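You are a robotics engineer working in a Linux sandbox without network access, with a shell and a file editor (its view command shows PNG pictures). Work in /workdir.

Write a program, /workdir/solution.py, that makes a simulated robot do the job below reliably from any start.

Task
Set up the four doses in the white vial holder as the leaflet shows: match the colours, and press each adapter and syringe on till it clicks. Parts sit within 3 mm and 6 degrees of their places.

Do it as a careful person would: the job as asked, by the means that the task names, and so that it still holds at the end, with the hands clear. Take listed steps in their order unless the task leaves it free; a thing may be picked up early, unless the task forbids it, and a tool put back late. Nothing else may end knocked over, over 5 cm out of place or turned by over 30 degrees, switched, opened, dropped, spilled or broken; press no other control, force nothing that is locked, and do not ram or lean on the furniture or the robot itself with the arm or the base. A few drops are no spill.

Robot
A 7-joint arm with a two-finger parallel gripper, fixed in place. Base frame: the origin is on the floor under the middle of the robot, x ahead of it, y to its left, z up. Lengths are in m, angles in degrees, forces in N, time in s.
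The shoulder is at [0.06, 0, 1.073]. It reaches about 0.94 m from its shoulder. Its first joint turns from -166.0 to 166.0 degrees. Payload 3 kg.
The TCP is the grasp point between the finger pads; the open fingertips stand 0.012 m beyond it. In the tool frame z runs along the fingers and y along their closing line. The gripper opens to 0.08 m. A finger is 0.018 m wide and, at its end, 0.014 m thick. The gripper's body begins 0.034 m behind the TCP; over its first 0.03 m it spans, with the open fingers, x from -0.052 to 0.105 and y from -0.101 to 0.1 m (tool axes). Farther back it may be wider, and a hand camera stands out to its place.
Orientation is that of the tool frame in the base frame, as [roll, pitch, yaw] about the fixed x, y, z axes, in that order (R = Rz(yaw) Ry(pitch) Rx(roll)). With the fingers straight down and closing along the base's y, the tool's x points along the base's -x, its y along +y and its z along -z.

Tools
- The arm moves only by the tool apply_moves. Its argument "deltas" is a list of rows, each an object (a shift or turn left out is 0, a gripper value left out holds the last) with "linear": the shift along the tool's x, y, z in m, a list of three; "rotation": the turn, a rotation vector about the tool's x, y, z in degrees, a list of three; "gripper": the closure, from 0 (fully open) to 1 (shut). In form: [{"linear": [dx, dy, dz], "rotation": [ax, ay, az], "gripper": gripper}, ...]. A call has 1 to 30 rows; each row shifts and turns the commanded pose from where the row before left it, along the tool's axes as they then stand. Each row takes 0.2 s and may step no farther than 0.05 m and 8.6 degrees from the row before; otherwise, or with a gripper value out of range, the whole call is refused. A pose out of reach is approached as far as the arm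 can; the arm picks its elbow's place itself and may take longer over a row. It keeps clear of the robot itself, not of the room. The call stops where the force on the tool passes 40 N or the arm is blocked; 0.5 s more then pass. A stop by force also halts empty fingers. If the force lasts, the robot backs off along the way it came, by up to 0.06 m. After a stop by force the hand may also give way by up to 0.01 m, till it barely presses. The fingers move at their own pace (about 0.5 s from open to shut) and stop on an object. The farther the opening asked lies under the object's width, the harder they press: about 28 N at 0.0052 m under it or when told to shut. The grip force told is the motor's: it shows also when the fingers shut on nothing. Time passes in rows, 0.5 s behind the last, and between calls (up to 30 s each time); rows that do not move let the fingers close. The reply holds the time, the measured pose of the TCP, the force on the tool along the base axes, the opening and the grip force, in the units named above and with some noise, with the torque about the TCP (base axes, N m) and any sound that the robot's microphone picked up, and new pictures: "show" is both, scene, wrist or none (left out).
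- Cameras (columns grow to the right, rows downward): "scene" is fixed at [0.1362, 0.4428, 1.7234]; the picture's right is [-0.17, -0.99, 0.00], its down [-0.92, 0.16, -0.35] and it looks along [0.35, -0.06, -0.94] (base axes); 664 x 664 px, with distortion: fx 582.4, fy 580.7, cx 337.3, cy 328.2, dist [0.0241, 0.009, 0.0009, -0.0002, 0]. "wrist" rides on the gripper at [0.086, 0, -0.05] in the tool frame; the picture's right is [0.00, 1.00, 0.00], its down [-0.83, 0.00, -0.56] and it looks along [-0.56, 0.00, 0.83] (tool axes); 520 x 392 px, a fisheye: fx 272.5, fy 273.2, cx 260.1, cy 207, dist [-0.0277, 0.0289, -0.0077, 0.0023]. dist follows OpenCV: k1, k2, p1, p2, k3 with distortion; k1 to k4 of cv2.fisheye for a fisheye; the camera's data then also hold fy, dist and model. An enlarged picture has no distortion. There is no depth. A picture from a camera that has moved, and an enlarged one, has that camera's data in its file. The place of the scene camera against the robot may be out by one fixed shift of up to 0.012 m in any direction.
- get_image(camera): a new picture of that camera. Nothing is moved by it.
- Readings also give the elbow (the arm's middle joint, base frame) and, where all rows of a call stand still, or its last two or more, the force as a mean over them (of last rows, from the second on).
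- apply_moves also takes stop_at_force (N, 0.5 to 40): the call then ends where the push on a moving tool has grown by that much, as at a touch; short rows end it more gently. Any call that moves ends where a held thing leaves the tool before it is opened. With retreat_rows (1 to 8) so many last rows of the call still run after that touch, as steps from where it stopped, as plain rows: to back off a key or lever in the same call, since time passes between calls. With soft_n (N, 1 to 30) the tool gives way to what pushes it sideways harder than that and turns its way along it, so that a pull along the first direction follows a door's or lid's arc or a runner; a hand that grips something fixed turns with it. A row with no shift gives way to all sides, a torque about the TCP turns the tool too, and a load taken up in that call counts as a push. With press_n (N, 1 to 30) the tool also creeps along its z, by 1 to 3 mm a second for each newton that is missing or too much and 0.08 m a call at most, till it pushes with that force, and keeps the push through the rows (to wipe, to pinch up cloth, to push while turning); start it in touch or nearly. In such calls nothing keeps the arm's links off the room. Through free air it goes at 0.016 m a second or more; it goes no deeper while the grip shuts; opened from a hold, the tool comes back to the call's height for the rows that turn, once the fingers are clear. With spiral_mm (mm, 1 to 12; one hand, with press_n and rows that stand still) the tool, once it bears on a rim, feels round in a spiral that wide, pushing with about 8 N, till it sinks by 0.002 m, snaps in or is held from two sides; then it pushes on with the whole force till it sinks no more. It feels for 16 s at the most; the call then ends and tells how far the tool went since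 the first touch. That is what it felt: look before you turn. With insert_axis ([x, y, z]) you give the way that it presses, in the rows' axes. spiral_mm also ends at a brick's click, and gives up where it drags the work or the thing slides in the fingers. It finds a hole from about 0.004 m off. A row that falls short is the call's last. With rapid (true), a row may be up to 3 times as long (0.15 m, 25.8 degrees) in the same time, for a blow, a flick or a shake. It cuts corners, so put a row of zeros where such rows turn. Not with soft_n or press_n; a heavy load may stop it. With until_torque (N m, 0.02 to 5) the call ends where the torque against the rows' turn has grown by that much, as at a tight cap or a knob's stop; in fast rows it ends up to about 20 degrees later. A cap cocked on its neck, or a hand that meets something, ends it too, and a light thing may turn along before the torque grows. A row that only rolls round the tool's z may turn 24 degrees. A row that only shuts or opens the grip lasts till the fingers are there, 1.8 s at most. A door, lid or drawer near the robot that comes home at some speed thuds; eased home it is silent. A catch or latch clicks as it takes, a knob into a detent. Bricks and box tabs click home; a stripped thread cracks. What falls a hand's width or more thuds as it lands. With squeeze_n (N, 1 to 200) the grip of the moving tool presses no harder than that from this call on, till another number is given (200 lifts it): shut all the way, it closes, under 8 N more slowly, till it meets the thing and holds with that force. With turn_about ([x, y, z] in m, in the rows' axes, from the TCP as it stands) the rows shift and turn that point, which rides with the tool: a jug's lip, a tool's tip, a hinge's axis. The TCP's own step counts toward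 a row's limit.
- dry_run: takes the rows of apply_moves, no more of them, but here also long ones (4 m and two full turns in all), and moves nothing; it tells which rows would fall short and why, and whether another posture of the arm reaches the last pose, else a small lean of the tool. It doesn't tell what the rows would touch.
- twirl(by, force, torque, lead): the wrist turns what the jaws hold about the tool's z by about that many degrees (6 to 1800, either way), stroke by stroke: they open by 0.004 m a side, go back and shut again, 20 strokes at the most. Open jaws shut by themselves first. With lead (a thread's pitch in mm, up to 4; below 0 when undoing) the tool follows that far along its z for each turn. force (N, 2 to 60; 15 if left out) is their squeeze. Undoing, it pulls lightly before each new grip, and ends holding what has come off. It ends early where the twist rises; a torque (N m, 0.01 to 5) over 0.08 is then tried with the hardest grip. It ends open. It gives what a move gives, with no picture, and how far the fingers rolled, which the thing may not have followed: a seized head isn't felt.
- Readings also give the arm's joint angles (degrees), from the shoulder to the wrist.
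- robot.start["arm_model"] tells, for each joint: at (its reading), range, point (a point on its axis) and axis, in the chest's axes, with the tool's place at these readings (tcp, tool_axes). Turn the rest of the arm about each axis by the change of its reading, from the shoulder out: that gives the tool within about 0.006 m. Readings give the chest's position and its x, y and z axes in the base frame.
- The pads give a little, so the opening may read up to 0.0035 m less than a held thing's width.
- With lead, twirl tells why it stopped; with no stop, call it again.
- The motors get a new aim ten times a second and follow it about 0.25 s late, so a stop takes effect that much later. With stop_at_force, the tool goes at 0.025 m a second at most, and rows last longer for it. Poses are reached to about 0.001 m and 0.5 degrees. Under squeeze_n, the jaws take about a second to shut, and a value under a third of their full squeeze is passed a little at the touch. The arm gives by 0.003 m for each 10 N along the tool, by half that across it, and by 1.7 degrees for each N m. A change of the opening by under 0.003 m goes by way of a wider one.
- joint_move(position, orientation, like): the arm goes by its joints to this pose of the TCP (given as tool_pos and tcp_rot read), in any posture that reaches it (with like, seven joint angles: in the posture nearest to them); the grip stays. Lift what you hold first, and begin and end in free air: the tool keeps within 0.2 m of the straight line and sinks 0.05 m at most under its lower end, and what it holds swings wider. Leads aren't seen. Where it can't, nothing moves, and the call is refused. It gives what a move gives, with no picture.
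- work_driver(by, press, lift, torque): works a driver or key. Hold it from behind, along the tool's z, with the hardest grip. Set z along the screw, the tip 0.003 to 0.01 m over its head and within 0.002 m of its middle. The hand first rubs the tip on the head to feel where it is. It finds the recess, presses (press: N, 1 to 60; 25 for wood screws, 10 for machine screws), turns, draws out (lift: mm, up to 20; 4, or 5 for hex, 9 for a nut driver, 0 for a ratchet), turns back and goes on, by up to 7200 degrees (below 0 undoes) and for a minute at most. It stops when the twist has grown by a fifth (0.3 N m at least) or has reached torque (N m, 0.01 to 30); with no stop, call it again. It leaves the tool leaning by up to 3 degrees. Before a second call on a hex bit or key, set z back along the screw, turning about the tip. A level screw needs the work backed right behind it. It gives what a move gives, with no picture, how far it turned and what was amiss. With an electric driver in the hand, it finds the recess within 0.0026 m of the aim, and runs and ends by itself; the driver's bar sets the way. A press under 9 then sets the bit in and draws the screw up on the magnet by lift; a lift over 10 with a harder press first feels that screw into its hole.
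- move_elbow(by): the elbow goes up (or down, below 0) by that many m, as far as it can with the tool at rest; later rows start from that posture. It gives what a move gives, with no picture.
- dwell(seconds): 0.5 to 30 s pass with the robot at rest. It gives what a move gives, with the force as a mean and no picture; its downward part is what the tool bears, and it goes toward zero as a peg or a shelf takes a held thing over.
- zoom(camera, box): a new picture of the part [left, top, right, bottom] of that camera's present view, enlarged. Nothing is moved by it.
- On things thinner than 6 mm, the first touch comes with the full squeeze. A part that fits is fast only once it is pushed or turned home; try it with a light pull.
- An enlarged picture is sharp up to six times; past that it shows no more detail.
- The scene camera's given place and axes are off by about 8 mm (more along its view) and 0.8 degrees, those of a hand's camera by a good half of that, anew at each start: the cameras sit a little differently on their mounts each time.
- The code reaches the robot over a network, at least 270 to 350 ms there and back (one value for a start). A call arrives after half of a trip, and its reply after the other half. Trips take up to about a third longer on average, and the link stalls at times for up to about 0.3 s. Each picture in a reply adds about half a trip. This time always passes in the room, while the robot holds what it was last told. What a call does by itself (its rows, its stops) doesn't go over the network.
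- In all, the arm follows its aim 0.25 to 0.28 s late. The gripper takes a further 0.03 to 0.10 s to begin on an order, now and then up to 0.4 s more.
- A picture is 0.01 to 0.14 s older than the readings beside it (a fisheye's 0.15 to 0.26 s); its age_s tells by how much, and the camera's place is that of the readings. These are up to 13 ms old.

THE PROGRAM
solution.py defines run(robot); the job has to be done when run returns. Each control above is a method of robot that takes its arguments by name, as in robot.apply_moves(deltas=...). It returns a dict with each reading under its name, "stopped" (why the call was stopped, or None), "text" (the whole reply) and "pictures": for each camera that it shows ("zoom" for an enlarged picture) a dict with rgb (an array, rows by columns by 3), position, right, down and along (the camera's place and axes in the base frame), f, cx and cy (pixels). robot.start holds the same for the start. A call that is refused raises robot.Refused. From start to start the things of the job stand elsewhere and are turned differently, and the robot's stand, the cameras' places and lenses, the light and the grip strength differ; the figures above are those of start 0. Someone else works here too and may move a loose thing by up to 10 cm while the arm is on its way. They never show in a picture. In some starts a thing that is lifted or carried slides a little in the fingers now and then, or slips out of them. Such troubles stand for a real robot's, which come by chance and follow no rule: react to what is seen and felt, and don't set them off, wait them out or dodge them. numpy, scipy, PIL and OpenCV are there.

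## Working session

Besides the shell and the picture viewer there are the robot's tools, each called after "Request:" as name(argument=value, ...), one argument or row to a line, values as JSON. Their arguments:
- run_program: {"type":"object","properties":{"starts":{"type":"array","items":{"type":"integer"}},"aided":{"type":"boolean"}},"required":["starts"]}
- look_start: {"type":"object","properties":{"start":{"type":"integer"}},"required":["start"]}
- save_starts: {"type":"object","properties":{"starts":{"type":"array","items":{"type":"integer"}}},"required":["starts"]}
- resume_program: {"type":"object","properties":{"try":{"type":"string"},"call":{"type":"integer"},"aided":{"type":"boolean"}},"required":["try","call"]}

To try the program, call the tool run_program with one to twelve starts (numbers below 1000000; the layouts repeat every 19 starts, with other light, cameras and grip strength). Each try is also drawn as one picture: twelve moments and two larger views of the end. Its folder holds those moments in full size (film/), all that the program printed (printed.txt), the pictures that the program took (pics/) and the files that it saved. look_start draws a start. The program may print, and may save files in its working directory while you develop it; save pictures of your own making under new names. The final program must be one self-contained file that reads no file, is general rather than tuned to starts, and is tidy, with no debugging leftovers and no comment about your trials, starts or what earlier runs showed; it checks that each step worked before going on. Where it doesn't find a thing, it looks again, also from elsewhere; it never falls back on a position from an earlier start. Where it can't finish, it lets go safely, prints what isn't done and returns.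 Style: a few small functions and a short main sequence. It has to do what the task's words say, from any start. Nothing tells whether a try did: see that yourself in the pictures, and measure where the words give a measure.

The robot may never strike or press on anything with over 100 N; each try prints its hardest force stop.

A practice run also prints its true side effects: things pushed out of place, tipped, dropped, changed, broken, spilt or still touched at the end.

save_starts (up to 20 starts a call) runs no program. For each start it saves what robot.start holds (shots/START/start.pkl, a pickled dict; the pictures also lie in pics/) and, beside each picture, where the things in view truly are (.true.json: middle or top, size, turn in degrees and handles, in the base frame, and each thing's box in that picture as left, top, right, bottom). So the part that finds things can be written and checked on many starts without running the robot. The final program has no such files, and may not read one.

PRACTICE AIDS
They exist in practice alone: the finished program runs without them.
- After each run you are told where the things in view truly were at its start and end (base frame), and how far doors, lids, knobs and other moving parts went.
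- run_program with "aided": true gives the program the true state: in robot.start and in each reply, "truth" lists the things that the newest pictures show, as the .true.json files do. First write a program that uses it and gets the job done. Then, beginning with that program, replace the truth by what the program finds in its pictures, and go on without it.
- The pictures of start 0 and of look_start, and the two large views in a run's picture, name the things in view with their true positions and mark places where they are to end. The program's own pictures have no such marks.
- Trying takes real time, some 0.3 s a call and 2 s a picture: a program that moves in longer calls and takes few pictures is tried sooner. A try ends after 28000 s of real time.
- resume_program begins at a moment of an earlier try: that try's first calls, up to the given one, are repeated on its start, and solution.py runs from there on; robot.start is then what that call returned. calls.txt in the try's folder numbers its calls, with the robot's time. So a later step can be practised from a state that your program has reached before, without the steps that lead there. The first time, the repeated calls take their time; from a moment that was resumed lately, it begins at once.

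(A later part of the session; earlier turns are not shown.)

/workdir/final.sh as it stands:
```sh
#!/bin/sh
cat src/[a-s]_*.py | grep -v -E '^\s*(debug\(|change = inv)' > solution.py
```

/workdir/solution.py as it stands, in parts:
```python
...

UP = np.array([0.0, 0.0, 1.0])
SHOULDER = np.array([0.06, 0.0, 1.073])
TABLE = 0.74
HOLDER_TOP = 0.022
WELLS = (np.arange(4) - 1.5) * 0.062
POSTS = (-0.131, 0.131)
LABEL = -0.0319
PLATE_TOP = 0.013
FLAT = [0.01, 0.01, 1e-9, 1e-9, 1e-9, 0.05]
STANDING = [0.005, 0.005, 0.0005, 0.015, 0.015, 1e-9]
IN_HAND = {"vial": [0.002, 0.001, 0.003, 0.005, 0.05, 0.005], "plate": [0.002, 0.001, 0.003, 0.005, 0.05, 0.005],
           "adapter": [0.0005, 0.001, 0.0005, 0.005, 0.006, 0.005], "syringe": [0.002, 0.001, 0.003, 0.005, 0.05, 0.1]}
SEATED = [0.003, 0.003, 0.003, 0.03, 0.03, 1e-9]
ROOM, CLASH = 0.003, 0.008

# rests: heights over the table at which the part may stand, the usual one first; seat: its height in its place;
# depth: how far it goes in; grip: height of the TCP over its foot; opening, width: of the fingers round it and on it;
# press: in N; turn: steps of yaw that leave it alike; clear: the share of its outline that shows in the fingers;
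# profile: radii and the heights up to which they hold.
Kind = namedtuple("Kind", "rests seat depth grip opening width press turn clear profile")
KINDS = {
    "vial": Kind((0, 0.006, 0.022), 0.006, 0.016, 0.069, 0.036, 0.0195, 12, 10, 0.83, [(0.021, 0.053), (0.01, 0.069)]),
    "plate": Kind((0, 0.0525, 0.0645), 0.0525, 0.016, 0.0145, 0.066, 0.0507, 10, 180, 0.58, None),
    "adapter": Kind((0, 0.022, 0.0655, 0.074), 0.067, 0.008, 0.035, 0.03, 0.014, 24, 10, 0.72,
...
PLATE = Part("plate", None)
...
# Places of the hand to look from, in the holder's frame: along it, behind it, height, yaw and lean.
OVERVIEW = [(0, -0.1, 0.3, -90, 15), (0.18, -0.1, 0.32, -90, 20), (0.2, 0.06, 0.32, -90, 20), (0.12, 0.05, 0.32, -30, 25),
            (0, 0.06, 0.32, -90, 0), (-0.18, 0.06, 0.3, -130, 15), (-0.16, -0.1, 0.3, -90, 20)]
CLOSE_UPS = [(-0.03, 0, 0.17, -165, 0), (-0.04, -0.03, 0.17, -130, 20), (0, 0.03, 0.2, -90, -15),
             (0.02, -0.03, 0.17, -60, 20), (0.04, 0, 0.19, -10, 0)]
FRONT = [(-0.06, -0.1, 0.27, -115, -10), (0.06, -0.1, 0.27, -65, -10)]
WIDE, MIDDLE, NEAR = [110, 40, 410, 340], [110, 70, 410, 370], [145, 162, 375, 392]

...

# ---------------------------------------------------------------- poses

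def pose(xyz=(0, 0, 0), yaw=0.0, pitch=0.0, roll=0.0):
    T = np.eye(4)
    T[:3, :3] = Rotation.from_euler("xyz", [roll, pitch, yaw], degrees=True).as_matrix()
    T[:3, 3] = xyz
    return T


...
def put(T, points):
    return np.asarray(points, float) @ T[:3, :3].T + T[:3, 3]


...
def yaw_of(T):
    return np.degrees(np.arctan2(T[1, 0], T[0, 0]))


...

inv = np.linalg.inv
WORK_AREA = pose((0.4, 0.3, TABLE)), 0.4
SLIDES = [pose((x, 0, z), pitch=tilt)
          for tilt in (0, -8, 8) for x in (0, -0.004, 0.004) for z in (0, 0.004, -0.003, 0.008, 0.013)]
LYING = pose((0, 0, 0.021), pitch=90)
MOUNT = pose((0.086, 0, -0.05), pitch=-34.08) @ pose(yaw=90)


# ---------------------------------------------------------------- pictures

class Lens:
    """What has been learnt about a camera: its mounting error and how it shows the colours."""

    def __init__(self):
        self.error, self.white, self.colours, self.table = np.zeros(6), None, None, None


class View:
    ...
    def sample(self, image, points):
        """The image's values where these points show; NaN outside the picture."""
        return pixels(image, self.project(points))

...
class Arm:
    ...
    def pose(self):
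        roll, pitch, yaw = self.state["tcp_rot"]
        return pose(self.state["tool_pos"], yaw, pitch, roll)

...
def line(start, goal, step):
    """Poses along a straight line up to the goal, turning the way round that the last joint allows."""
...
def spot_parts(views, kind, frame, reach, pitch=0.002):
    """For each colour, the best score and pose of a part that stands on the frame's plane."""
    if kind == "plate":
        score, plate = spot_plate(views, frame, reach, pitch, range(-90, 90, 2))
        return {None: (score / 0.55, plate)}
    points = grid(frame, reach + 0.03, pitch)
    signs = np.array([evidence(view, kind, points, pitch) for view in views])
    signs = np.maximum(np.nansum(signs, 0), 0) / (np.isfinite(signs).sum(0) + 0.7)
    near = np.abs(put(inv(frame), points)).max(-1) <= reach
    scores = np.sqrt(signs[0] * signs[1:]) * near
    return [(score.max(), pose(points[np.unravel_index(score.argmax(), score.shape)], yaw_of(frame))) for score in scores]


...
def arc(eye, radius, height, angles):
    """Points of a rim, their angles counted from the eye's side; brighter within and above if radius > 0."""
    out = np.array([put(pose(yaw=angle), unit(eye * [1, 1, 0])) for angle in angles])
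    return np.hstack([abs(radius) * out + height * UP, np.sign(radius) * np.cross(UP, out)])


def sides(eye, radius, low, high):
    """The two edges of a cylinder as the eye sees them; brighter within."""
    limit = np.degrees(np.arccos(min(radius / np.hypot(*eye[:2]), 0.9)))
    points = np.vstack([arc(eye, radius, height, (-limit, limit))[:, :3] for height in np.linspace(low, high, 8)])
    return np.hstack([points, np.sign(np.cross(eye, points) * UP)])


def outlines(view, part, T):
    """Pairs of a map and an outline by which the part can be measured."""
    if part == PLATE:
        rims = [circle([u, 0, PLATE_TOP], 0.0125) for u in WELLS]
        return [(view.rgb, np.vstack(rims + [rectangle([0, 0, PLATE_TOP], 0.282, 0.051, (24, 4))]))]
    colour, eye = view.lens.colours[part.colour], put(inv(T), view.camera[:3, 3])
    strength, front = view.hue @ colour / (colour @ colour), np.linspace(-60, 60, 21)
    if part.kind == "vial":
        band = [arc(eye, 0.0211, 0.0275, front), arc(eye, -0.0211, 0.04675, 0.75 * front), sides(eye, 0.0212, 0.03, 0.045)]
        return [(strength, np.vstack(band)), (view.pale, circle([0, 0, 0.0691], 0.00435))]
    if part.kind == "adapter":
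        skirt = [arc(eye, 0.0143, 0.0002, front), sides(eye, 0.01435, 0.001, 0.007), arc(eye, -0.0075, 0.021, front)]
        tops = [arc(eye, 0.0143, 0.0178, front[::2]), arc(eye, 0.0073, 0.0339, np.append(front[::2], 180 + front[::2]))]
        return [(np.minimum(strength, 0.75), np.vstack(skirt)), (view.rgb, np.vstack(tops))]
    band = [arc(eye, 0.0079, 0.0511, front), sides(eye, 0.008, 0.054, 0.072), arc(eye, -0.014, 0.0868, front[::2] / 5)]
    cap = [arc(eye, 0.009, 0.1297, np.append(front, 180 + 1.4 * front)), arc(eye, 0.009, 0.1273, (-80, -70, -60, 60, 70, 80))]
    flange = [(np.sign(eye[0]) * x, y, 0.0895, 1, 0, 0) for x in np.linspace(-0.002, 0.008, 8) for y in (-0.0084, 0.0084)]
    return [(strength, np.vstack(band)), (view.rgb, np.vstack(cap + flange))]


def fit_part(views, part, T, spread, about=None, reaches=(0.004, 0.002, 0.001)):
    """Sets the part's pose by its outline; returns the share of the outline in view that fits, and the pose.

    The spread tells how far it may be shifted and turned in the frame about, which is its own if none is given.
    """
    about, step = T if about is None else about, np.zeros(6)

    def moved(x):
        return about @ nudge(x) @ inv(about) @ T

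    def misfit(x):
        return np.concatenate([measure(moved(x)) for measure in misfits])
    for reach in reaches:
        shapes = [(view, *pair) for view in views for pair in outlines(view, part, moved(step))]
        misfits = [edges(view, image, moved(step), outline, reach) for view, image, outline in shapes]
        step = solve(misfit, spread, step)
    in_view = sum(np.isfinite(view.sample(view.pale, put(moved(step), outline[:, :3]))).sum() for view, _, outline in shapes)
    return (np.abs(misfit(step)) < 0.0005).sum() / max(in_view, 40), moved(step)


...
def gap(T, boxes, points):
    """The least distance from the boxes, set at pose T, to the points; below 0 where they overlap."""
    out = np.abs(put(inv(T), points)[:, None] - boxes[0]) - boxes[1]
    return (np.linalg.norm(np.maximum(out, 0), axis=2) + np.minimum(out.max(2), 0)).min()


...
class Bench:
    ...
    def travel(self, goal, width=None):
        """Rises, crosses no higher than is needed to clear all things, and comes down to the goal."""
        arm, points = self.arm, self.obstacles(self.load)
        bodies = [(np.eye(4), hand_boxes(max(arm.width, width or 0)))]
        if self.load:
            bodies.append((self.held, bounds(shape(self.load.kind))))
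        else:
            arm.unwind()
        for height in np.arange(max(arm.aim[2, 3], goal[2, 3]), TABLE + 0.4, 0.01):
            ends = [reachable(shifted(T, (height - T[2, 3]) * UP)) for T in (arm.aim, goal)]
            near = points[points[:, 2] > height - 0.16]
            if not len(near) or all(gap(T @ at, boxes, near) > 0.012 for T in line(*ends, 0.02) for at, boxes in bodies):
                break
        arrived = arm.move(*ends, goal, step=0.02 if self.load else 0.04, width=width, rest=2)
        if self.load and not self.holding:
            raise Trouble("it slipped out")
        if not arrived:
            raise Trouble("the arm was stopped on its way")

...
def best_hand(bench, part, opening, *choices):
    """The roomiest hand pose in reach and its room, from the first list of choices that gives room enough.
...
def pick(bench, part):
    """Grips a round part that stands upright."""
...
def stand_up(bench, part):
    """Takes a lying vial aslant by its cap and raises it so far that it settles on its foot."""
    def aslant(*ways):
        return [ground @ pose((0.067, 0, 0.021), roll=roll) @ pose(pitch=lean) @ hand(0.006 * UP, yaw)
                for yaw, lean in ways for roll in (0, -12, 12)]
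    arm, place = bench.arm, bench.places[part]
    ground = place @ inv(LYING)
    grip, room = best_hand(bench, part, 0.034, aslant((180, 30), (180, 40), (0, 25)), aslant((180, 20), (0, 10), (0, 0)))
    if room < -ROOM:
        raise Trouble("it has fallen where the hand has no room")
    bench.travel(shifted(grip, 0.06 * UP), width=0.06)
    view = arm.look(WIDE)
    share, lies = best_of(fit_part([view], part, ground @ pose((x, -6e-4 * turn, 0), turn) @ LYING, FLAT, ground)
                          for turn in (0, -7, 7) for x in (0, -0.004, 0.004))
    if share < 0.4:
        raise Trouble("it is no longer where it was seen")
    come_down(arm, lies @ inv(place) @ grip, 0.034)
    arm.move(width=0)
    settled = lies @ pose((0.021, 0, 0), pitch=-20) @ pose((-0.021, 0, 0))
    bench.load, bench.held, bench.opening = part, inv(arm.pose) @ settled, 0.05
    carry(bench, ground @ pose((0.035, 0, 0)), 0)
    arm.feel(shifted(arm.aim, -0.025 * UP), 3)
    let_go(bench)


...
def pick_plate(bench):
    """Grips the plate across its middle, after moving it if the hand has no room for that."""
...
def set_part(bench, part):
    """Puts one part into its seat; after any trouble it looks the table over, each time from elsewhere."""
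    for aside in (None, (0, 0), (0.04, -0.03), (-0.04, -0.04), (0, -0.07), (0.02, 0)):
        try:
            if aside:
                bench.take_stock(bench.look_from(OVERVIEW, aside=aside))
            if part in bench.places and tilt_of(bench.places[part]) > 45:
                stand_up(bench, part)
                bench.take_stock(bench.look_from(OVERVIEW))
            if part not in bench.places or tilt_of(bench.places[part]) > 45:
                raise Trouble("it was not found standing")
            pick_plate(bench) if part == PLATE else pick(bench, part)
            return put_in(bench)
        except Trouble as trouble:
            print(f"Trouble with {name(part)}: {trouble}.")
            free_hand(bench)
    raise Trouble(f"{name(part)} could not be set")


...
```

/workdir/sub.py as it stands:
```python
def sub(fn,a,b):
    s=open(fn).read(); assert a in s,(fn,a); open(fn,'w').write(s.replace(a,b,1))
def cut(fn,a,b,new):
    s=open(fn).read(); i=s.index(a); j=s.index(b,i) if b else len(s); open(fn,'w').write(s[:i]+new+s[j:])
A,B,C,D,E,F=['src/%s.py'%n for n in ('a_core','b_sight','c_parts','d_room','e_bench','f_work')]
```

```bash
cd /workdir && cat > e21.py <<'EOF'
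from sub import *
cut(A,'UP = np.array','# rests: heights','''UP = np.array([0.0, 0.0, 1.0])
SHOULDER = np.array([0.06, 0.0, 1.073])
TABLE = 0.74

# The holder's frame: on the table under its middle, x along the wells, y away from the labels.
HOLDER_TOP, PLATE_TOP = 0.022, 0.013
WELLS = (np.arange(4) - 1.5) * 0.062
POSTS = (-0.131, 0.131)
LABEL = -0.0319

# How far a fit may shift and turn (radians) a thing: flat on the table, standing, in its seat, in the fingers.
FLAT = [0.01, 0.01, 1e-9, 1e-9, 1e-9, 0.05]
STANDING = [0.005, 0.005, 0.0005, 0.015, 0.015, 1e-9]
SEATED = [0.003, 0.003, 0.003, 0.03, 0.03, 1e-9]
IN_HAND = {"vial": [0.002, 0.001, 0.003, 0.005, 0.05, 0.005],
           "plate": [0.002, 0.001, 0.003, 0.005, 0.05, 0.005],
           "adapter": [0.0005, 0.001, 0.0005, 0.005, 0.006, 0.005],
           "syringe": [0.002, 0.001, 0.003, 0.005, 0.05, 0.1]}

# The gap that is wanted round the hand, and the overlap of its generous outline at which a move is given up.
ROOM, CLASH = 0.003, 0.008

''')
sub(A,'''OVERVIEW = [(0, -0.1, 0.3, -90, 15), (0.18, -0.1, 0.32, -90, 20), (0.2, 0.06, 0.32, -90, 20), (0.12, 0.05, 0.32, -30, 25),
            (0, 0.06, 0.32, -90, 0), (-0.18, 0.06, 0.3, -130, 15), (-0.16, -0.1, 0.3, -90, 20)]''',
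'''OVERVIEW = [(0, -0.1, 0.3, -90, 15), (0.18, -0.1, 0.32, -90, 20), (0.2, 0.06, 0.32, -90, 20),
            (0.12, 0.05, 0.32, -30, 25), (0, 0.06, 0.32, -90, 0), (-0.18, 0.06, 0.3, -130, 15),
            (-0.16, -0.1, 0.3, -90, 20)]''')
sub(A,'''WIDE, MIDDLE, NEAR =''','''
# Boxes of the hand camera's picture to enlarge.
WIDE, MIDDLE, NEAR =''')
cut(A,'inv = np.linalg.inv','# ------','''inv = np.linalg.inv
MOUNT = pose((0.086, 0, -0.05), pitch=-34.08) @ pose(yaw=90)  # the hand's camera, in the tool frame
WORK_AREA = pose((0.4, 0.3, TABLE)), 0.4  # the middle and half size of the table within reach
LYING = pose((0, 0, 0.021), pitch=90)  # a vial on its side
SLIDES = [pose((x, 0, z), pitch=tilt)  # ways in which a part may have slid in the fingers
          for tilt in (0, -8, 8) for x in (0, -0.004, 0.004) for z in (0, 0.004, -0.003, 0.008, 0.013)]


''')
sub(A,'"""What has been learnt about a camera: its mounting error and how it shows the colours."""','"""What the pictures tell about a camera: its mounting error and how it shows the colours."""')
sub(C,'''    return [(score.max(), pose(points[np.unravel_index(score.argmax(), score.shape)], yaw_of(frame))) for score in scores]''',
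'''    return [(score.max(), pose(points.reshape(-1, 3)[score.argmax()], yaw_of(frame))) for score in scores]''')
sub(C,'''        band = [arc(eye, 0.0211, 0.0275, front), arc(eye, -0.0211, 0.04675, 0.75 * front), sides(eye, 0.0212, 0.03, 0.045)]''',
'''        band = [arc(eye, 0.0211, 0.0275, front), arc(eye, -0.0211, 0.04675, 0.75 * front),
                sides(eye, 0.0212, 0.03, 0.045)]''')
sub(C,'''    cap = [arc(eye, 0.009, 0.1297, np.append(front, 180 + 1.4 * front)), arc(eye, 0.009, 0.1273, (-80, -70, -60, 60, 70, 80))]
    flange = [(np.sign(eye[0]) * x, y, 0.0895, 1, 0, 0) for x in np.linspace(-0.002, 0.008, 8) for y in (-0.0084, 0.0084)]''',
'''    cap = [arc(eye, 0.009, 0.1297, np.append(front, 180 + 1.4 * front)),
           arc(eye, 0.009, 0.1273, (-80, -70, -60, 60, 70, 80))]
    flange = [(np.sign(eye[0]) * x, y, 0.0895, 1, 0, 0)
              for x in np.linspace(-0.002, 0.008, 8) for y in (-0.0084, 0.0084)]''')
sub(C,'''    in_view = sum(np.isfinite(view.sample(view.pale, put(moved(step), outline[:, :3]))).sum() for view, _, outline in shapes)''',
'''    in_view = sum(np.isfinite(view.sample(view.pale, put(moved(step), outline[:, :3]))).sum()
                  for view, _, outline in shapes)''')
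sub(E,'''            if not len(near) or all(gap(T @ at, boxes, near) > 0.012 for T in line(*ends, 0.02) for at, boxes in bodies):''',
'''            gaps = (gap(T @ at, boxes, near) for T in line(*ends, 0.02) for at, boxes in bodies)
            if not len(near) or all(room > 0.012 for room in gaps):''')
sub(F,'''    grip, room = best_hand(bench, part, 0.034, aslant((180, 30), (180, 40), (0, 25)), aslant((180, 20), (0, 10), (0, 0)))''',
'''    steep, shallow = aslant((180, 30), (180, 40), (0, 25)), aslant((180, 20), (0, 10), (0, 0))
    grip, room = best_hand(bench, part, 0.034, steep, shallow)''')
sub(F,'''            pick_plate(bench) if part == PLATE else pick(bench, part)
''','''            if part == PLATE:
                pick_plate(bench)
            else:
                pick(bench, part)
''')
sub(F,'steep, shallow = aslant','slanted, flatter = aslant')
sub(F,'0.034, steep, shallow)','0.034, slanted, flatter)')
EOF
python e21.py && ./final.sh && python -c "import solution" && awk 'length>120{print FILENAME":"NR": "length}' solution.py; grep -n "debug\|change" solution.py; cp solution.py tmp/final_v1.py
```

```text
(no output)
```

Request:
run_program(
  starts=[1000,1001,1002,1003,1004,1005,1006,1007,1008,1009,1010,1011],
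)

```text
start 1000: the program ran to its end; ended at 619 s after 326 calls; force stops 0; side effects: none; picture: runs/037_start1000/film.png
truly, at the start (base frame, m): neck plate middle [0.461, 0.671, 0.746], turned -58.0 degrees; blue band vial middle [0.224, 0.765, 0.775], turned 139.0 degrees; red band vial middle [0.353, 0.44, 0.775], turned 21.0 degrees; green band vial middle [0.318, 0.809, 0.775], turned 88.0 degrees; yellow band vial middle [0.131, 0.699, 0.775], turned 134.0 degrees; blue vial adapter middle [0.168, 0.603, 0.757], turned 38.0 degrees; blue band syringe middle [0.585, 0.502, 0.811], turned -45.0 degrees; red vial adapter middle [0.412, 0.345, 0.757], turned -127.0 degrees; red band syringe middle [0.507, 0.423, 0.811], turned -45.0 degrees; green vial adapter middle [0.208, 0.487, 0.757], turned 55.0 degrees; green band syringe middle [0.547, 0.462, 0.811], turned -45.0 degrees; yellow vial adapter middle [0.274, 0.518, 0.757], turned 76.0 degrees; yellow band syringe middle [0.466, 0.382, 0.811], turned -45.0 degrees; syringe stand middle [0.525, 0.442, 0.76], turned -45.0 degrees
truly, at the end (base frame, m): neck plate middle [0.352, 0.578, 0.799], turned -45.0 degrees; blue band vial middle [0.285, 0.644, 0.781], turned 141.0 degrees; red band vial middle [0.329, 0.6, 0.781], turned 20.0 degrees; green band vial middle [0.373, 0.557, 0.781], turned 30.0 degrees; yellow band vial middle [0.417, 0.512, 0.781], turned 134.0 degrees; blue vial adapter middle [0.285, 0.644, 0.824], turned 61.0 degrees; blue band syringe middle [0.285, 0.644, 0.897], turned -45.0 degrees; red vial adapter middle [0.329, 0.6, 0.824], turned -126.0 degrees; red band syringe middle [0.329, 0.6, 0.897], turned -45.0 degrees; green vial adapter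 middle [0.373, 0.557, 0.824], turned 59.0 degrees; green band syringe middle [0.374, 0.558, 0.897], turned -44.0 degrees; yellow vial adapter middle [0.417, 0.512, 0.824], turned 74.0 degrees; yellow band syringe middle [0.417, 0.512, 0.897], turned -45.0 degrees; syringe stand middle [0.525, 0.442, 0.76], turned -45.0 degrees
truly, parts that move: left spill locker door turns from 0 (shut) to 105 (open) degrees: 0 at the start, 0 to 0 on the way, 0 at the end; brown ward carton right top flap turns from 90 (shut) to 0 (open) degrees: -0 at the start, -0 to -0 on the way, -0 at the end; brown ward carton right wall turns from 90 (shut) to 0 (open) degrees: 2 at the start, 2 to 2 on the way, 2 at the end; brown ward carton right bottom flap turns from 90 (shut) to 0 (open) degrees: -0 at the start, -0 to -0 on the way, -0 at the end
All four doses are set up.

start 1001: the program ran to its end; ended at 632 s after 334 calls; force stops 0; side effects: none; picture: runs/037_start1001/film.png
truly, at the start (base frame, m): neck plate middle [0.428, 0.452, 0.746], turned -43.0 degrees; blue band vial middle [0.116, 0.476, 0.775], turned 68.0 degrees; red band vial middle [0.073, 0.417, 0.775], turned 145.0 degrees; green band vial middle [0.263, 0.597, 0.775], turned 19.0 degrees; yellow band vial middle [0.188, 0.316, 0.775], turned 132.0 degrees; blue vial adapter middle [0.147, 0.396, 0.757], turned -102.0 degrees; blue band syringe middle [0.56, 0.288, 0.811], turned -39.0 degrees; red vial adapter middle [0.373, 0.242, 0.757], turned -42.0 degrees; red band syringe middle [0.491, 0.201, 0.811], turned -39.0 degrees; green vial adapter middle [0.333, 0.303, 0.757], turned -178.0 degrees; green band syringe middle [0.527, 0.245, 0.811], turned -39.0 degrees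; yellow vial adapter middle [0.292, 0.166, 0.757], turned -85.0 degrees; yellow band syringe middle [0.455, 0.157, 0.811], turned -39.0 degrees; red tape gun middle [0.062, 0.626, 0.769], turned 55.0 degrees
truly, at the end (base frame, m): neck plate middle [0.352, 0.365, 0.799], turned -45.0 degrees; blue band vial middle [0.285, 0.432, 0.781], turned 68.0 degrees; red band vial middle [0.329, 0.388, 0.781], turned 142.0 degrees; green band vial middle [0.373, 0.344, 0.781], turned 19.0 degrees; yellow band vial middle [0.416, 0.3, 0.781], turned 93.0 degrees; blue vial adapter middle [0.285, 0.432, 0.824], turned -101.0 degrees; blue band syringe middle [0.286, 0.432, 0.897], turned -45.0 degrees; red vial adapter middle [0.329, 0.388, 0.824], turned -41.0 degrees; red band syringe middle [0.33, 0.388, 0.897], turned -45.0 degrees; green vial adapter middle [0.373, 0.344, 0.824], turned -178.0 degrees; green band syringe middle [0.374, 0.344, 0.897], turned -45.0 degrees; yellow vial adapter middle [0.416, 0.3, 0.824], turned -123.0 degrees; yellow band syringe middle [0.417, 0.3, 0.897], turned -46.0 degrees; syringe stand middle [0.508, 0.222, 0.76], turned -39.0 degrees; dose leaflet middle [0.556, 0.558, 0.873], turned -47.0 degrees
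truly, parts that move: left spill locker door turns from 0 (shut) to 105 (open) degrees: 0 at the start, 0 to 0 on the way, 0 at the end; brown ward carton right wall turns from 90 (shut) to 0 (open) degrees: 2 at the start, 2 to 2 on the way, 2 at the end; brown ward carton right bottom flap turns from 90 (shut) to 0 (open) degrees: -0 at the start, -0 to -0 on the way, -0 at the end
All four doses are set up.

start 1002: the program ran to its end; ended at 632 s after 327 calls; force stops 0; side effects: none; picture: runs/037_start1002/film.png
truly, at the start (base frame, m): neck plate middle [0.532, 0.605, 0.746], turned -42.0 degrees; blue band vial middle [0.284, 0.327, 0.775], turned -1.0 degrees; red band vial middle [0.262, 0.426, 0.775], turned 131.0 degrees; green band vial middle [0.308, 0.712, 0.775], turned 108.0 degrees; yellow band vial middle [0.205, 0.625, 0.775], turned 69.0 degrees; blue vial adapter middle [0.461, 0.351, 0.757], turned 105.0 degrees; blue band syringe middle [0.58, 0.368, 0.811], turned -41.0 degrees; red vial adapter middle [0.308, 0.497, 0.757], turned 48.0 degrees; red band syringe middle [0.509, 0.284, 0.811], turned -41.0 degrees; green vial adapter middle [0.263, 0.575, 0.757], turned 172.0 degrees; green band syringe middle [0.546, 0.326, 0.811], turned -41.0 degrees; yellow vial adapter middle [0.157, 0.572, 0.757], turned -17.0 degrees; yellow band syringe middle [0.471, 0.241, 0.811], turned -41.0 degrees; syringe stand middle [0.526, 0.305, 0.76], turned -41.0 degrees
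truly, at the end (base frame, m): neck plate middle [0.422, 0.507, 0.799], turned -45.0 degrees; blue band vial middle [0.356, 0.573, 0.781], turned 0.0 degrees; red band vial middle [0.4, 0.529, 0.781], turned 130.0 degrees; green band vial middle [0.444, 0.486, 0.781], turned 109.0 degrees; yellow band vial middle [0.488, 0.441, 0.781], turned -81.0 degrees; blue vial adapter middle [0.356, 0.573, 0.824], turned 101.0 degrees; blue band syringe middle [0.356, 0.573, 0.897], turned -44.0 degrees; red vial adapter middle [0.4, 0.529, 0.824], turned 48.0 degrees; red band syringe middle [0.4, 0.528, 0.897], turned -45.0 degrees; green vial adapter middle [0.444, 0.486, 0.824], turned 172.0 degrees; green band syringe middle [0.445, 0.486, 0.897], turned -44.0 degrees; yellow vial adapter middle [0.488, 0.441, 0.824], turned -27.0 degrees; yellow band syringe middle [0.489, 0.441, 0.897], turned -45.0 degrees; syringe stand middle [0.527, 0.306, 0.76], turned -41.0 degrees
truly, parts that move: left spill locker door turns from 0 (shut) to 105 (open) degrees: 0 at the start, 0 to 0 on the way, 0 at the end; brown ward carton right wall turns from 90 (shut) to 0 (open) degrees: 2 at the start, 2 to 2 on the way, 2 at the end; brown ward carton right bottom flap turns from 90 (shut) to 0 (open) degrees: -0 at the start, -0 to -0 on the way, -0 at the end
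All four doses are set up.

start 1003: the program ran to its end; ended at 761 s after 416 calls; force stops 0; side effects: none; picture: runs/037_start1003/film.png
truly, at the start (base frame, m): neck plate middle [0.427, 0.424, 0.746], turned -41.0 degrees; blue band vial middle [0.192, 0.454, 0.775], turned 95.0 degrees; red band vial middle [0.085, 0.419, 0.775], turned 150.0 degrees; green band vial middle [0.236, 0.536, 0.775], turned -131.0 degrees; yellow band vial middle [0.191, 0.289, 0.775], turned 28.0 degrees; blue vial adapter middle [0.307, 0.296, 0.757], turned -133.0 degrees; blue band syringe middle [0.523, 0.229, 0.811], turned -50.0 degrees; red vial adapter middle [0.32, 0.239, 0.757], turned 21.0 degrees; red band syringe middle [0.439, 0.157, 0.811], turned -50.0 degrees; green vial adapter middle [0.123, 0.484, 0.757], turned -36.0 degrees; green band syringe middle [0.482, 0.193, 0.811], turned -50.0 degrees; yellow vial adapter middle [0.213, 0.224, 0.757], turned -142.0 degrees; yellow band syringe middle [0.394, 0.121, 0.811], turned -50.0 degrees; red tape gun middle [0.062, 0.626, 0.769], turned 55.0 degrees
truly, at the end (base frame, m): neck plate middle [0.352, 0.365, 0.799], turned -45.0 degrees; blue band vial middle [0.287, 0.432, 0.781], turned 92.0 degrees; red band vial middle [0.33, 0.387, 0.781], turned 149.0 degrees; green band vial middle [0.373, 0.344, 0.781], turned -130.0 degrees; yellow band vial middle [0.418, 0.299, 0.781], turned -122.0 degrees; blue vial adapter middle [0.287, 0.432, 0.824], turned -135.0 degrees; blue band syringe middle [0.288, 0.432, 0.897], turned -47.0 degrees; red vial adapter middle [0.33, 0.387, 0.824], turned 19.0 degrees; red band syringe middle [0.33, 0.387, 0.897], turned -45.0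 degrees; green vial adapter middle [0.373, 0.344, 0.824], turned -35.0 degrees; green band syringe middle [0.373, 0.344, 0.897], turned -45.0 degrees; yellow vial adapter middle [0.418, 0.3, 0.824], turned -121.0 degrees; yellow band syringe middle [0.419, 0.3, 0.897], turned -45.0 degrees; syringe stand middle [0.459, 0.175, 0.76], turned -50.0 degrees; dose leaflet middle [0.562, 0.573, 0.873], turned -34.0 degrees
truly, parts that move: left spill locker door turns from 0 (shut) to 105 (open) degrees: 0 at the start, 0 to 0 on the way, 0 at the end; brown ward carton right bottom flap turns from 90 (shut) to 0 (open) degrees: -0 at the start, -0 to -0 on the way, -0 at the end; brown ward carton right wall turns from 90 (shut) to 0 (open) degrees: 2 at the start, 2 to 2 on the way, 2 at the end; brown ward carton right top flap turns from 90 (shut) to 0 (open) degrees: -0 at the start, -0 to -0 on the way, -0 at the end
Trouble with the neck plate: it would not go in.
All four doses are set up.

start 1004: the program ran to its end; ended at 620 s after 333 calls; force stops 0; side effects: none; picture: runs/037_start1004/film.png
truly, at the start (base frame, m): neck plate middle [0.371, 0.565, 0.746], turned -45.0 degrees; blue band vial middle [0.002, 0.483, 0.775], turned 74.0 degrees; red band vial middle [0.069, 0.558, 0.775], turned -19.0 degrees; green band vial middle [0.169, 0.62, 0.775], turned -25.0 degrees; yellow band vial middle [0.144, 0.338, 0.775], turned -105.0 degrees; blue vial adapter middle [0.262, 0.397, 0.757], turned -54.0 degrees; blue band syringe middle [0.51, 0.387, 0.811], turned -42.0 degrees; red vial adapter middle [0.227, 0.465, 0.757], turned -7.0 degrees; red band syringe middle [0.436, 0.305, 0.811], turned -42.0 degrees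; green vial adapter middle [0.12, 0.423, 0.757], turned 141.0 degrees; green band syringe middle [0.474, 0.346, 0.811], turned -42.0 degrees; yellow vial adapter middle [0.323, 0.338, 0.757], turned 166.0 degrees; yellow band syringe middle [0.397, 0.263, 0.811], turned -42.0 degrees; syringe stand middle [0.453, 0.325, 0.76], turned -42.0 degrees; left spill locker door middle [0.807, 0.262, 0.925], turned to 0.0 degrees (shut 0.0, open 105.0)
truly, at the end (base frame, m): neck plate middle [0.316, 0.472, 0.799], turned -45.0 degrees; blue band vial middle [0.25, 0.537, 0.781], turned 73.0 degrees; red band vial middle [0.293, 0.494, 0.781], turned -20.0 degrees; green band vial middle [0.337, 0.45, 0.781], turned -25.0 degrees; yellow band vial middle [0.381, 0.406, 0.781], turned 105.0 degrees; blue vial adapter middle [0.25, 0.538, 0.824], turned -56.0 degrees; blue band syringe middle [0.25, 0.538, 0.897], turned -45.0 degrees; red vial adapter middle [0.294, 0.494, 0.824], turned -8.0 degrees; red band syringe middle [0.294, 0.493, 0.897], turned -45.0 degrees; green vial adapter middle [0.337, 0.45, 0.824], turned 142.0 degrees; green band syringe middle [0.338, 0.45, 0.897], turned -45.0 degrees; yellow vial adapter middle [0.381, 0.406, 0.824], turned 157.0 degrees; yellow band syringe middle [0.382, 0.406, 0.897], turned -45.0 degrees; syringe stand middle [0.454, 0.325, 0.76], turned -42.0 degrees
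truly, parts that move: left spill locker door turns from 0 (shut) to 105 (open) degrees: 0 at the start, 0 to 0 on the way, 0 at the end; brown ward carton right bottom flap turns from 90 (shut) to 0 (open) degrees: -0 at the start, -0 to -0 on the way, -0 at the end; brown ward carton right wall turns from 90 (shut) to 0 (open) degrees: 2 at the start, 2 to 2 on the way, 2 at the end
All four doses are set up.

start 1005: the program ran to its end; ended at 620 s after 339 calls; force stops 0; side effects: none; picture: runs/037_start1005/film.png
truly, at the start (base frame, m): neck plate middle [0.427, 0.453, 0.746], turned -43.0 degrees; blue band vial middle [0.243, 0.53, 0.775], turned 133.0 degrees; red band vial middle [0.121, 0.487, 0.775], turned -74.0 degrees; green band vial middle [0.274, 0.6, 0.775], turned -180.0 degrees; yellow band vial middle [0.2, 0.468, 0.775], turned -37.0 degrees; blue vial adapter middle [0.277, 0.315, 0.757], turned 31.0 degrees; blue band syringe middle [0.559, 0.29, 0.811], turned -41.0 degrees; red vial adapter middle [0.293, 0.253, 0.757], turned 180.0 degrees; red band syringe middle [0.488, 0.205, 0.811], turned -41.0 degrees; green vial adapter middle [0.211, 0.279, 0.757], turned -127.0 degrees; green band syringe middle [0.525, 0.248, 0.811], turned -41.0 degrees; yellow vial adapter middle [0.193, 0.391, 0.757], turned 58.0 degrees; yellow band syringe middle [0.45, 0.162, 0.811], turned -41.0 degrees; syringe stand middle [0.505, 0.226, 0.76], turned -40.0 degrees; left spill locker door middle [0.842, 0.156, 0.925], turned to 0.0 degrees (shut 0.0, open 105.0)
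truly, at the end (base frame, m): neck plate middle [0.351, 0.365, 0.799], turned -45.0 degrees; blue band vial middle [0.286, 0.432, 0.781], turned 132.0 degrees; red band vial middle [0.329, 0.388, 0.781], turned -71.0 degrees; green band vial middle [0.372, 0.344, 0.781], turned 180.0 degrees; yellow band vial middle [0.416, 0.3, 0.781], turned 160.0 degrees; blue vial adapter middle [0.286, 0.432, 0.824], turned 30.0 degrees; blue band syringe middle [0.286, 0.432, 0.897], turned -45.0 degrees; red vial adapter middle [0.33, 0.388, 0.824], turned 179.0 degrees; red band syringe middle [0.33, 0.388, 0.897], turned -45.0 degrees; green vial adapter middle [0.372, 0.344, 0.824], turned -128.0 degrees; green band syringe middle [0.373, 0.345, 0.897], turned -44.0 degrees; yellow vial adapter middle [0.417, 0.3, 0.824], turned 99.0 degrees; yellow band syringe middle [0.418, 0.3, 0.897], turned -45.0 degrees; syringe stand middle [0.505, 0.226, 0.76], turned -40.0 degrees
truly, parts that move: left spill locker door turns from 0 (shut) to 105 (open) degrees: 0 at the start, 0 to 0 on the way, 0 at the end; brown ward carton right wall turns from 90 (shut) to 0 (open) degrees: 2 at the start, 2 to 2 on the way, 2 at the end; brown ward carton right bottom flap turns from 90 (shut) to 0 (open) degrees: -0 at the start, -0 to -0 on the way, -0 at the end
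All four doses are set up.

start 1006: the program ran to its end; ended at 660 s after 339 calls; force stops 0; side effects: none; picture: runs/037_start1006/film.png
truly, at the start (base frame, m): neck plate middle [0.438, 0.614, 0.746], turned -56.0 degrees; blue band vial middle [0.271, 0.623, 0.775], turned 16.0 degrees; red band vial middle [0.354, 0.339, 0.775], turned -11.0 degrees; green band vial middle [0.22, 0.547, 0.775], turned 108.0 degrees; yellow band vial middle [0.127, 0.484, 0.775], turned 111.0 degrees; blue vial adapter middle [0.31, 0.444, 0.757], turned -158.0 degrees; blue band syringe middle [0.587, 0.399, 0.811], turned -34.0 degrees; red vial adapter middle [0.242, 0.392, 0.757], turned -41.0 degrees; red band syringe middle [0.526, 0.307, 0.811], turned -34.0 degrees; green vial adapter middle [0.415, 0.181, 0.757], turned -17.0 degrees; green band syringe middle [0.557, 0.354, 0.811], turned -34.0 degrees; yellow vial adapter middle [0.379, 0.256, 0.757], turned 118.0 degrees; yellow band syringe middle [0.493, 0.26, 0.811], turned -34.0 degrees; red tape gun middle [0.097, 0.732, 0.769], turned 55.0 degrees
truly, at the end (base frame, m): neck plate middle [0.387, 0.471, 0.799], turned -45.0 degrees; blue band vial middle [0.32, 0.537, 0.781], turned 17.0 degrees; red band vial middle [0.364, 0.493, 0.781], turned 37.0 degrees; green band vial middle [0.408, 0.45, 0.781], turned 118.0 degrees; yellow band vial middle [0.452, 0.406, 0.781], turned -19.0 degrees; blue vial adapter middle [0.32, 0.537, 0.824], turned -158.0 degrees; blue band syringe middle [0.321, 0.537, 0.897], turned -45.0 degrees; red vial adapter middle [0.364, 0.493, 0.824], turned -41.0 degrees; red band syringe middle [0.365, 0.493, 0.897], turned -45.0 degrees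; green vial adapter middle [0.408, 0.45, 0.824], turned -18.0 degrees; green band syringe middle [0.409, 0.45, 0.897], turned -45.0 degrees; yellow vial adapter middle [0.452, 0.406, 0.824], turned 87.0 degrees; yellow band syringe middle [0.452, 0.406, 0.897], turned -45.0 degrees; syringe stand middle [0.54, 0.33, 0.76], turned -34.0 degrees
truly, parts that move: left spill locker door turns from 0 (shut) to 105 (open) degrees: 0 at the start, 0 to 0 on the way, 0 at the end; brown ward carton right wall turns from 90 (shut) to 0 (open) degrees: 2 at the start, 2 to 2 on the way, 2 at the end; brown ward carton right bottom flap turns from 90 (shut) to 0 (open) degrees: -0 at the start, -0 to -0 on the way, -0 at the end
Trouble with the vial of dose 2: it slipped out.
All four doses are set up.

start 1007: the program ran to its end; ended at 607 s after 327 calls; force stops 0; side effects: none; picture: runs/037_start1007/film.png
truly, at the start (base frame, m): neck plate middle [0.534, 0.578, 0.746], turned -44.0 degrees; blue band vial middle [0.343, 0.455, 0.775], turned -144.0 degrees; red band vial middle [0.198, 0.53, 0.775], turned -67.0 degrees; green band vial middle [0.389, 0.726, 0.775], turned -62.0 degrees; yellow band vial middle [0.278, 0.63, 0.775], turned -23.0 degrees; blue vial adapter middle [0.355, 0.345, 0.757], turned -53.0 degrees; blue band syringe middle [0.682, 0.402, 0.811], turned -51.0 degrees; red vial adapter middle [0.306, 0.529, 0.757], turned 39.0 degrees; red band syringe middle [0.597, 0.332, 0.811], turned -51.0 degrees; green vial adapter middle [0.43, 0.264, 0.757], turned 114.0 degrees; green band syringe middle [0.64, 0.367, 0.811], turned -51.0 degrees; yellow vial adapter middle [0.502, 0.145, 0.757], turned 25.0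 degrees; yellow band syringe middle [0.551, 0.297, 0.811], turned -51.0 degrees; syringe stand middle [0.617, 0.349, 0.76], turned -51.0 degrees
truly, at the end (base frame, m): neck plate middle [0.458, 0.472, 0.799], turned -45.0 degrees; blue band vial middle [0.391, 0.538, 0.781], turned -144.0 degrees; red band vial middle [0.435, 0.494, 0.781], turned -67.0 degrees; green band vial middle [0.479, 0.451, 0.781], turned -62.0 degrees; yellow band vial middle [0.523, 0.407, 0.781], turned 178.0 degrees; blue vial adapter middle [0.391, 0.538, 0.824], turned -51.0 degrees; blue band syringe middle [0.391, 0.537, 0.897], turned -45.0 degrees; red vial adapter middle [0.435, 0.494, 0.824], turned 40.0 degrees; red band syringe middle [0.436, 0.494, 0.897], turned -45.0 degrees; green vial adapter middle [0.48, 0.451, 0.824], turned 114.0 degrees; green band syringe middle [0.48, 0.451, 0.897], turned -45.0 degrees; yellow vial adapter middle [0.523, 0.407, 0.824], turned -15.0 degrees; yellow band syringe middle [0.523, 0.406, 0.897], turned -45.0 degrees; syringe stand middle [0.618, 0.35, 0.76], turned -51.0 degrees
truly, parts that move: left spill locker door turns from 0 (shut) to 105 (open) degrees: 0 at the start, 0 to 0 on the way, 0 at the end; brown ward carton right bottom flap turns from 90 (shut) to 0 (open) degrees: -0 at the start, -0 to -0 on the way, -0 at the end; brown ward carton right wall turns from 90 (shut) to 0 (open) degrees: 2 at the start, 2 to 2 on the way, 2 at the end; brown ward carton right top flap turns from 90 (shut) to 0 (open) degrees: -0 at the start, -0 to -0 on the way, -0 at the end
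All four doses are set up.

start 1008: the program ran to its end; ended at 608 s after 328 calls; force stops 0; side effects: none; picture: runs/037_start1008/film.png
truly, at the start (base frame, m): neck plate middle [0.441, 0.655, 0.746], turned -41.0 degrees; blue band vial middle [0.117, 0.679, 0.775], turned 132.0 degrees; red band vial middle [0.328, 0.469, 0.775], turned -81.0 degrees; green band vial middle [0.263, 0.776, 0.775], turned 166.0 degrees; yellow band vial middle [0.191, 0.716, 0.775], turned -128.0 degrees; blue vial adapter middle [0.338, 0.359, 0.757], turned -32.0 degrees; blue band syringe middle [0.553, 0.492, 0.811], turned -47.0 degrees; red vial adapter middle [0.265, 0.566, 0.757], turned 99.0 degrees; red band syringe middle [0.473, 0.415, 0.811], turned -47.0 degrees; green vial adapter middle [0.23, 0.614, 0.757], turned -27.0 degrees; green band syringe middle [0.514, 0.453, 0.811], turned -47.0 degrees; yellow vial adapter middle [0.18, 0.507, 0.757], turned 91.0 degrees; yellow band syringe middle [0.431, 0.376, 0.811], turned -47.0 degrees; syringe stand middle [0.492, 0.434, 0.76], turned -47.0 degrees
truly, at the end (base frame, m): neck plate middle [0.352, 0.578, 0.799], turned 135.0 degrees; blue band vial middle [0.285, 0.643, 0.781], turned 132.0 degrees; red band vial middle [0.33, 0.6, 0.781], turned -81.0 degrees; green band vial middle [0.374, 0.555, 0.781], turned 177.0 degrees; yellow band vial middle [0.418, 0.512, 0.781], turned 102.0 degrees; blue vial adapter middle [0.285, 0.643, 0.824], turned -52.0 degrees; blue band syringe middle [0.286, 0.643, 0.897], turned -45.0 degrees; red vial adapter middle [0.33, 0.6, 0.824], turned 100.0 degrees; red band syringe middle [0.331, 0.6, 0.897], turned -45.0 degrees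; green vial adapter middle [0.374, 0.555, 0.824], turned -23.0 degrees; green band syringe middle [0.375, 0.555, 0.897], turned -45.0 degrees; yellow vial adapter middle [0.418, 0.512, 0.824], turned 132.0 degrees; yellow band syringe middle [0.418, 0.512, 0.897], turned -44.0 degrees; syringe stand middle [0.492, 0.434, 0.76], turned -47.0 degrees
truly, parts that move: left spill locker door turns from 0 (shut) to 105 (open) degrees: 0 at the start, 0 to 0 on the way, 0 at the end; brown ward carton right wall turns from 90 (shut) to 0 (open) degrees: 2 at the start, 2 to 2 on the way, 2 at the end; brown ward carton right bottom flap turns from 90 (shut) to 0 (open) degrees: -0 at the start, -0 to -0 on the way, -0 at the end
All four doses are set up.

start 1009: the program ran to its end; ended at 613 s after 333 calls; force stops 0; side effects: none; picture: runs/037_start1009/film.png
truly, at the start (base frame, m): neck plate middle [0.44, 0.423, 0.746], turned -43.0 degrees; blue band vial middle [0.213, 0.535, 0.775], turned 31.0 degrees; red band vial middle [0.15, 0.339, 0.775], turned 86.0 degrees; green band vial middle [0.296, 0.567, 0.775], turned -156.0 degrees; yellow band vial middle [0.115, 0.452, 0.775], turned -37.0 degrees; blue vial adapter middle [0.355, 0.259, 0.757], turned 38.0 degrees; blue band syringe middle [0.615, 0.32, 0.811], turned -46.0 degrees; red vial adapter middle [0.438, 0.131, 0.757], turned -3.0 degrees; red band syringe middle [0.536, 0.243, 0.811], turned -46.0 degrees; green vial adapter middle [0.362, 0.14, 0.757], turned 10.0 degrees; green band syringe middle [0.576, 0.282, 0.811], turned -46.0 degrees; yellow vial adapter middle [0.311, 0.183, 0.757], turned -99.0 degrees; yellow band syringe middle [0.494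, 0.204, 0.811], turned -46.0 degrees; syringe stand middle [0.554, 0.262, 0.76], turned -46.0 degrees
truly, at the end (base frame, m): neck plate middle [0.351, 0.366, 0.799], turned -45.0 degrees; blue band vial middle [0.284, 0.431, 0.781], turned 32.0 degrees; red band vial middle [0.329, 0.387, 0.781], turned 85.0 degrees; green band vial middle [0.372, 0.344, 0.781], turned -155.0 degrees; yellow band vial middle [0.417, 0.3, 0.781], turned -77.0 degrees; blue vial adapter middle [0.285, 0.431, 0.824], turned 38.0 degrees; blue band syringe middle [0.285, 0.431, 0.897], turned -45.0 degrees; red vial adapter middle [0.329, 0.387, 0.824], turned -4.0 degrees; red band syringe middle [0.329, 0.387, 0.897], turned -45.0 degrees; green vial adapter middle [0.373, 0.344, 0.824], turned 13.0 degrees; green band syringe middle [0.374, 0.343, 0.897], turned -45.0 degrees; yellow vial adapter middle [0.417, 0.3, 0.824], turned -80.0 degrees; yellow band syringe middle [0.417, 0.3, 0.897], turned -45.0 degrees; syringe stand middle [0.555, 0.263, 0.76], turned -46.0 degrees
truly, parts that move: left spill locker door turns from 0 (shut) to 105 (open) degrees: 0 at the start, 0 to 0 on the way, 0 at the end; brown ward carton right wall turns from 90 (shut) to 0 (open) degrees: 2 at the start, 2 to 2 on the way, 2 at the end; brown ward carton right bottom flap turns from 90 (shut) to 0 (open) degrees: -0 at the start, -0 to -0 on the way, -0 at the end
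All four doses are set up.

start 1010: the program ran to its end; ended at 588 s after 310 calls; force stops 0; side effects: none; picture: runs/037_start1010/film.png
truly, at the start (base frame, m): neck plate middle [0.46, 0.521, 0.746], turned -28.0 degrees; blue band vial middle [0.294, 0.405, 0.775], turned 176.0 degrees; red band vial middle [0.144, 0.425, 0.775], turned -141.0 degrees; green band vial middle [0.221, 0.651, 0.775], turned 131.0 degrees; yellow band vial middle [0.146, 0.584, 0.775], turned 109.0 degrees; blue vial adapter middle [0.215, 0.465, 0.757], turned -80.0 degrees; blue band syringe middle [0.56, 0.322, 0.811], turned -45.0 degrees; red vial adapter middle [0.291, 0.26, 0.757], turned 121.0 degrees; red band syringe middle [0.483, 0.243, 0.811], turned -45.0 degrees; green vial adapter middle [0.303, 0.614, 0.757], turned 120.0 degrees; green band syringe middle [0.522, 0.283, 0.811], turned -45.0 degrees; yellow vial adapter middle [0.173, 0.354, 0.757], turned 31.0 degrees; yellow band syringe middle [0.441, 0.203, 0.811], turned -45.0 degrees; syringe stand middle [0.501, 0.263, 0.76], turned -45.0 degrees
truly, at the end (base frame, m): neck plate middle [0.352, 0.436, 0.799], turned -45.0 degrees; blue band vial middle [0.285, 0.503, 0.781], turned 177.0 degrees; red band vial middle [0.329, 0.458, 0.781], turned -142.0 degrees; green band vial middle [0.374, 0.415, 0.781], turned 131.0 degrees; yellow band vial middle [0.418, 0.37, 0.781], turned 119.0 degrees; blue vial adapter middle [0.285, 0.503, 0.824], turned -78.0 degrees; blue band syringe middle [0.287, 0.503, 0.897], turned -43.0 degrees; red vial adapter middle [0.329, 0.458, 0.824], turned 120.0 degrees; red band syringe middle [0.33, 0.458, 0.897], turned -45.0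 degrees; green vial adapter middle [0.374, 0.415, 0.824], turned 119.0 degrees; green band syringe middle [0.375, 0.415, 0.897], turned -45.0 degrees; yellow vial adapter middle [0.418, 0.37, 0.824], turned 24.0 degrees; yellow band syringe middle [0.419, 0.37, 0.897], turned -45.0 degrees; syringe stand middle [0.501, 0.263, 0.76], turned -45.0 degrees
truly, parts that move: left spill locker door turns from 0 (shut) to 105 (open) degrees: 0 at the start, 0 to 0 on the way, 0 at the end; brown ward carton right wall turns from 90 (shut) to 0 (open) degrees: 2 at the start, 2 to 2 on the way, 2 at the end; brown ward carton right bottom flap turns from 90 (shut) to 0 (open) degrees: -0 at the start, -0 to -0 on the way, -0 at the end
All four doses are set up.

start 1011: the program ran to its end; ended at 679 s after 348 calls; force stops 0; side effects: none; picture: runs/037_start1011/film.png
truly, at the start (base frame, m): neck plate middle [0.789, 0.186, 0.746], turned -96.0 degrees; blue band vial middle [0.473, 0.34, 0.775], turned -6.0 degrees; red band vial middle [0.581, 0.318, 0.775], turned 9.0 degrees; green band vial middle [0.692, 0.316, 0.775], turned 168.0 degrees; yellow band vial middle [0.484, 0.209, 0.775], turned 53.0 degrees; blue vial adapter middle [0.565, 0.024, 0.757], turned -107.0 degrees; blue band syringe middle [0.752, -0.088, 0.811], turned -84.0 degrees; red vial adapter middle [0.557, 0.203, 0.757], turned 95.0 degrees; red band syringe middle [0.642, -0.101, 0.811], turned -84.0 degrees; green vial adapter middle [0.56, 0.108, 0.757], turned 28.0 degrees; green band syringe middle [0.697, -0.095, 0.811], turned -84.0 degrees; yellow vial adapter middle [0.479, 0.084, 0.757], turned -20.0 degrees; yellow band syringe middle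 [0.584, -0.106, 0.811], turned -84.0 degrees; syringe stand middle [0.668, -0.097, 0.76], turned -84.0 degrees
truly, at the end (base frame, m): neck plate middle [0.657, 0.109, 0.799], turned -90.0 degrees; blue band vial middle [0.657, 0.204, 0.781], turned -5.0 degrees; red band vial middle [0.657, 0.142, 0.781], turned -47.0 degrees; green band vial middle [0.657, 0.079, 0.781], turned 159.0 degrees; yellow band vial middle [0.656, 0.017, 0.781], turned 44.0 degrees; blue vial adapter middle [0.657, 0.204, 0.824], turned -106.0 degrees; blue band syringe middle [0.658, 0.203, 0.897], turned -90.0 degrees; red vial adapter middle [0.657, 0.142, 0.824], turned 92.0 degrees; red band syringe middle [0.658, 0.141, 0.897], turned -90.0 degrees; green vial adapter middle [0.657, 0.079, 0.824], turned 29.0 degrees; green band syringe middle [0.657, 0.078, 0.897], turned -90.0 degrees; yellow vial adapter middle [0.656, 0.017, 0.824], turned 21.0 degrees; yellow band syringe middle [0.657, 0.017, 0.897], turned -90.0 degrees; syringe stand middle [0.669, -0.097, 0.76], turned -84.0 degrees
truly, parts that move: left spill locker door turns from 0 (shut) to 105 (open) degrees: 0 at the start, 0 to 0 on the way, 0 at the end; brown ward carton right bottom flap turns from 90 (shut) to 0 (open) degrees: -0 at the start, -0 to -0 on the way, -0 at the end; brown ward carton right wall turns from 90 (shut) to 0 (open) degrees: 2 at the start, 2 to 2 on the way, 2 at the end; brown ward carton right top flap turns from 90 (shut) to 0 (open) degrees: -0 at the start, -0 to -0 on the way, -0 at the end
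Trouble with the vial of dose 2: it is no longer where it was seen.
All four doses are set up.
```

```bash
cd /workdir; ls runs/037_start1008 runs/037_start1008/film; ls tmp/*.png | head -80
```

```text
runs/037_start1008:
calls.txt
film
film.png
pics
printed.txt
solution.py

runs/037_start1008/film:
00_0s.png
01_31s.png
02_51s.png
03_103s.png
04_135s.png
05_170s.png
06_205s.png
07_274s.png
08_342s.png
09_426s.png
10_500s.png
11_608s.png
tmp/a.png
tmp/b.png
tmp/c.png
tmp/m.png
tmp/m1.png
tmp/m10.png
tmp/m15.png
tmp/m2.png
```

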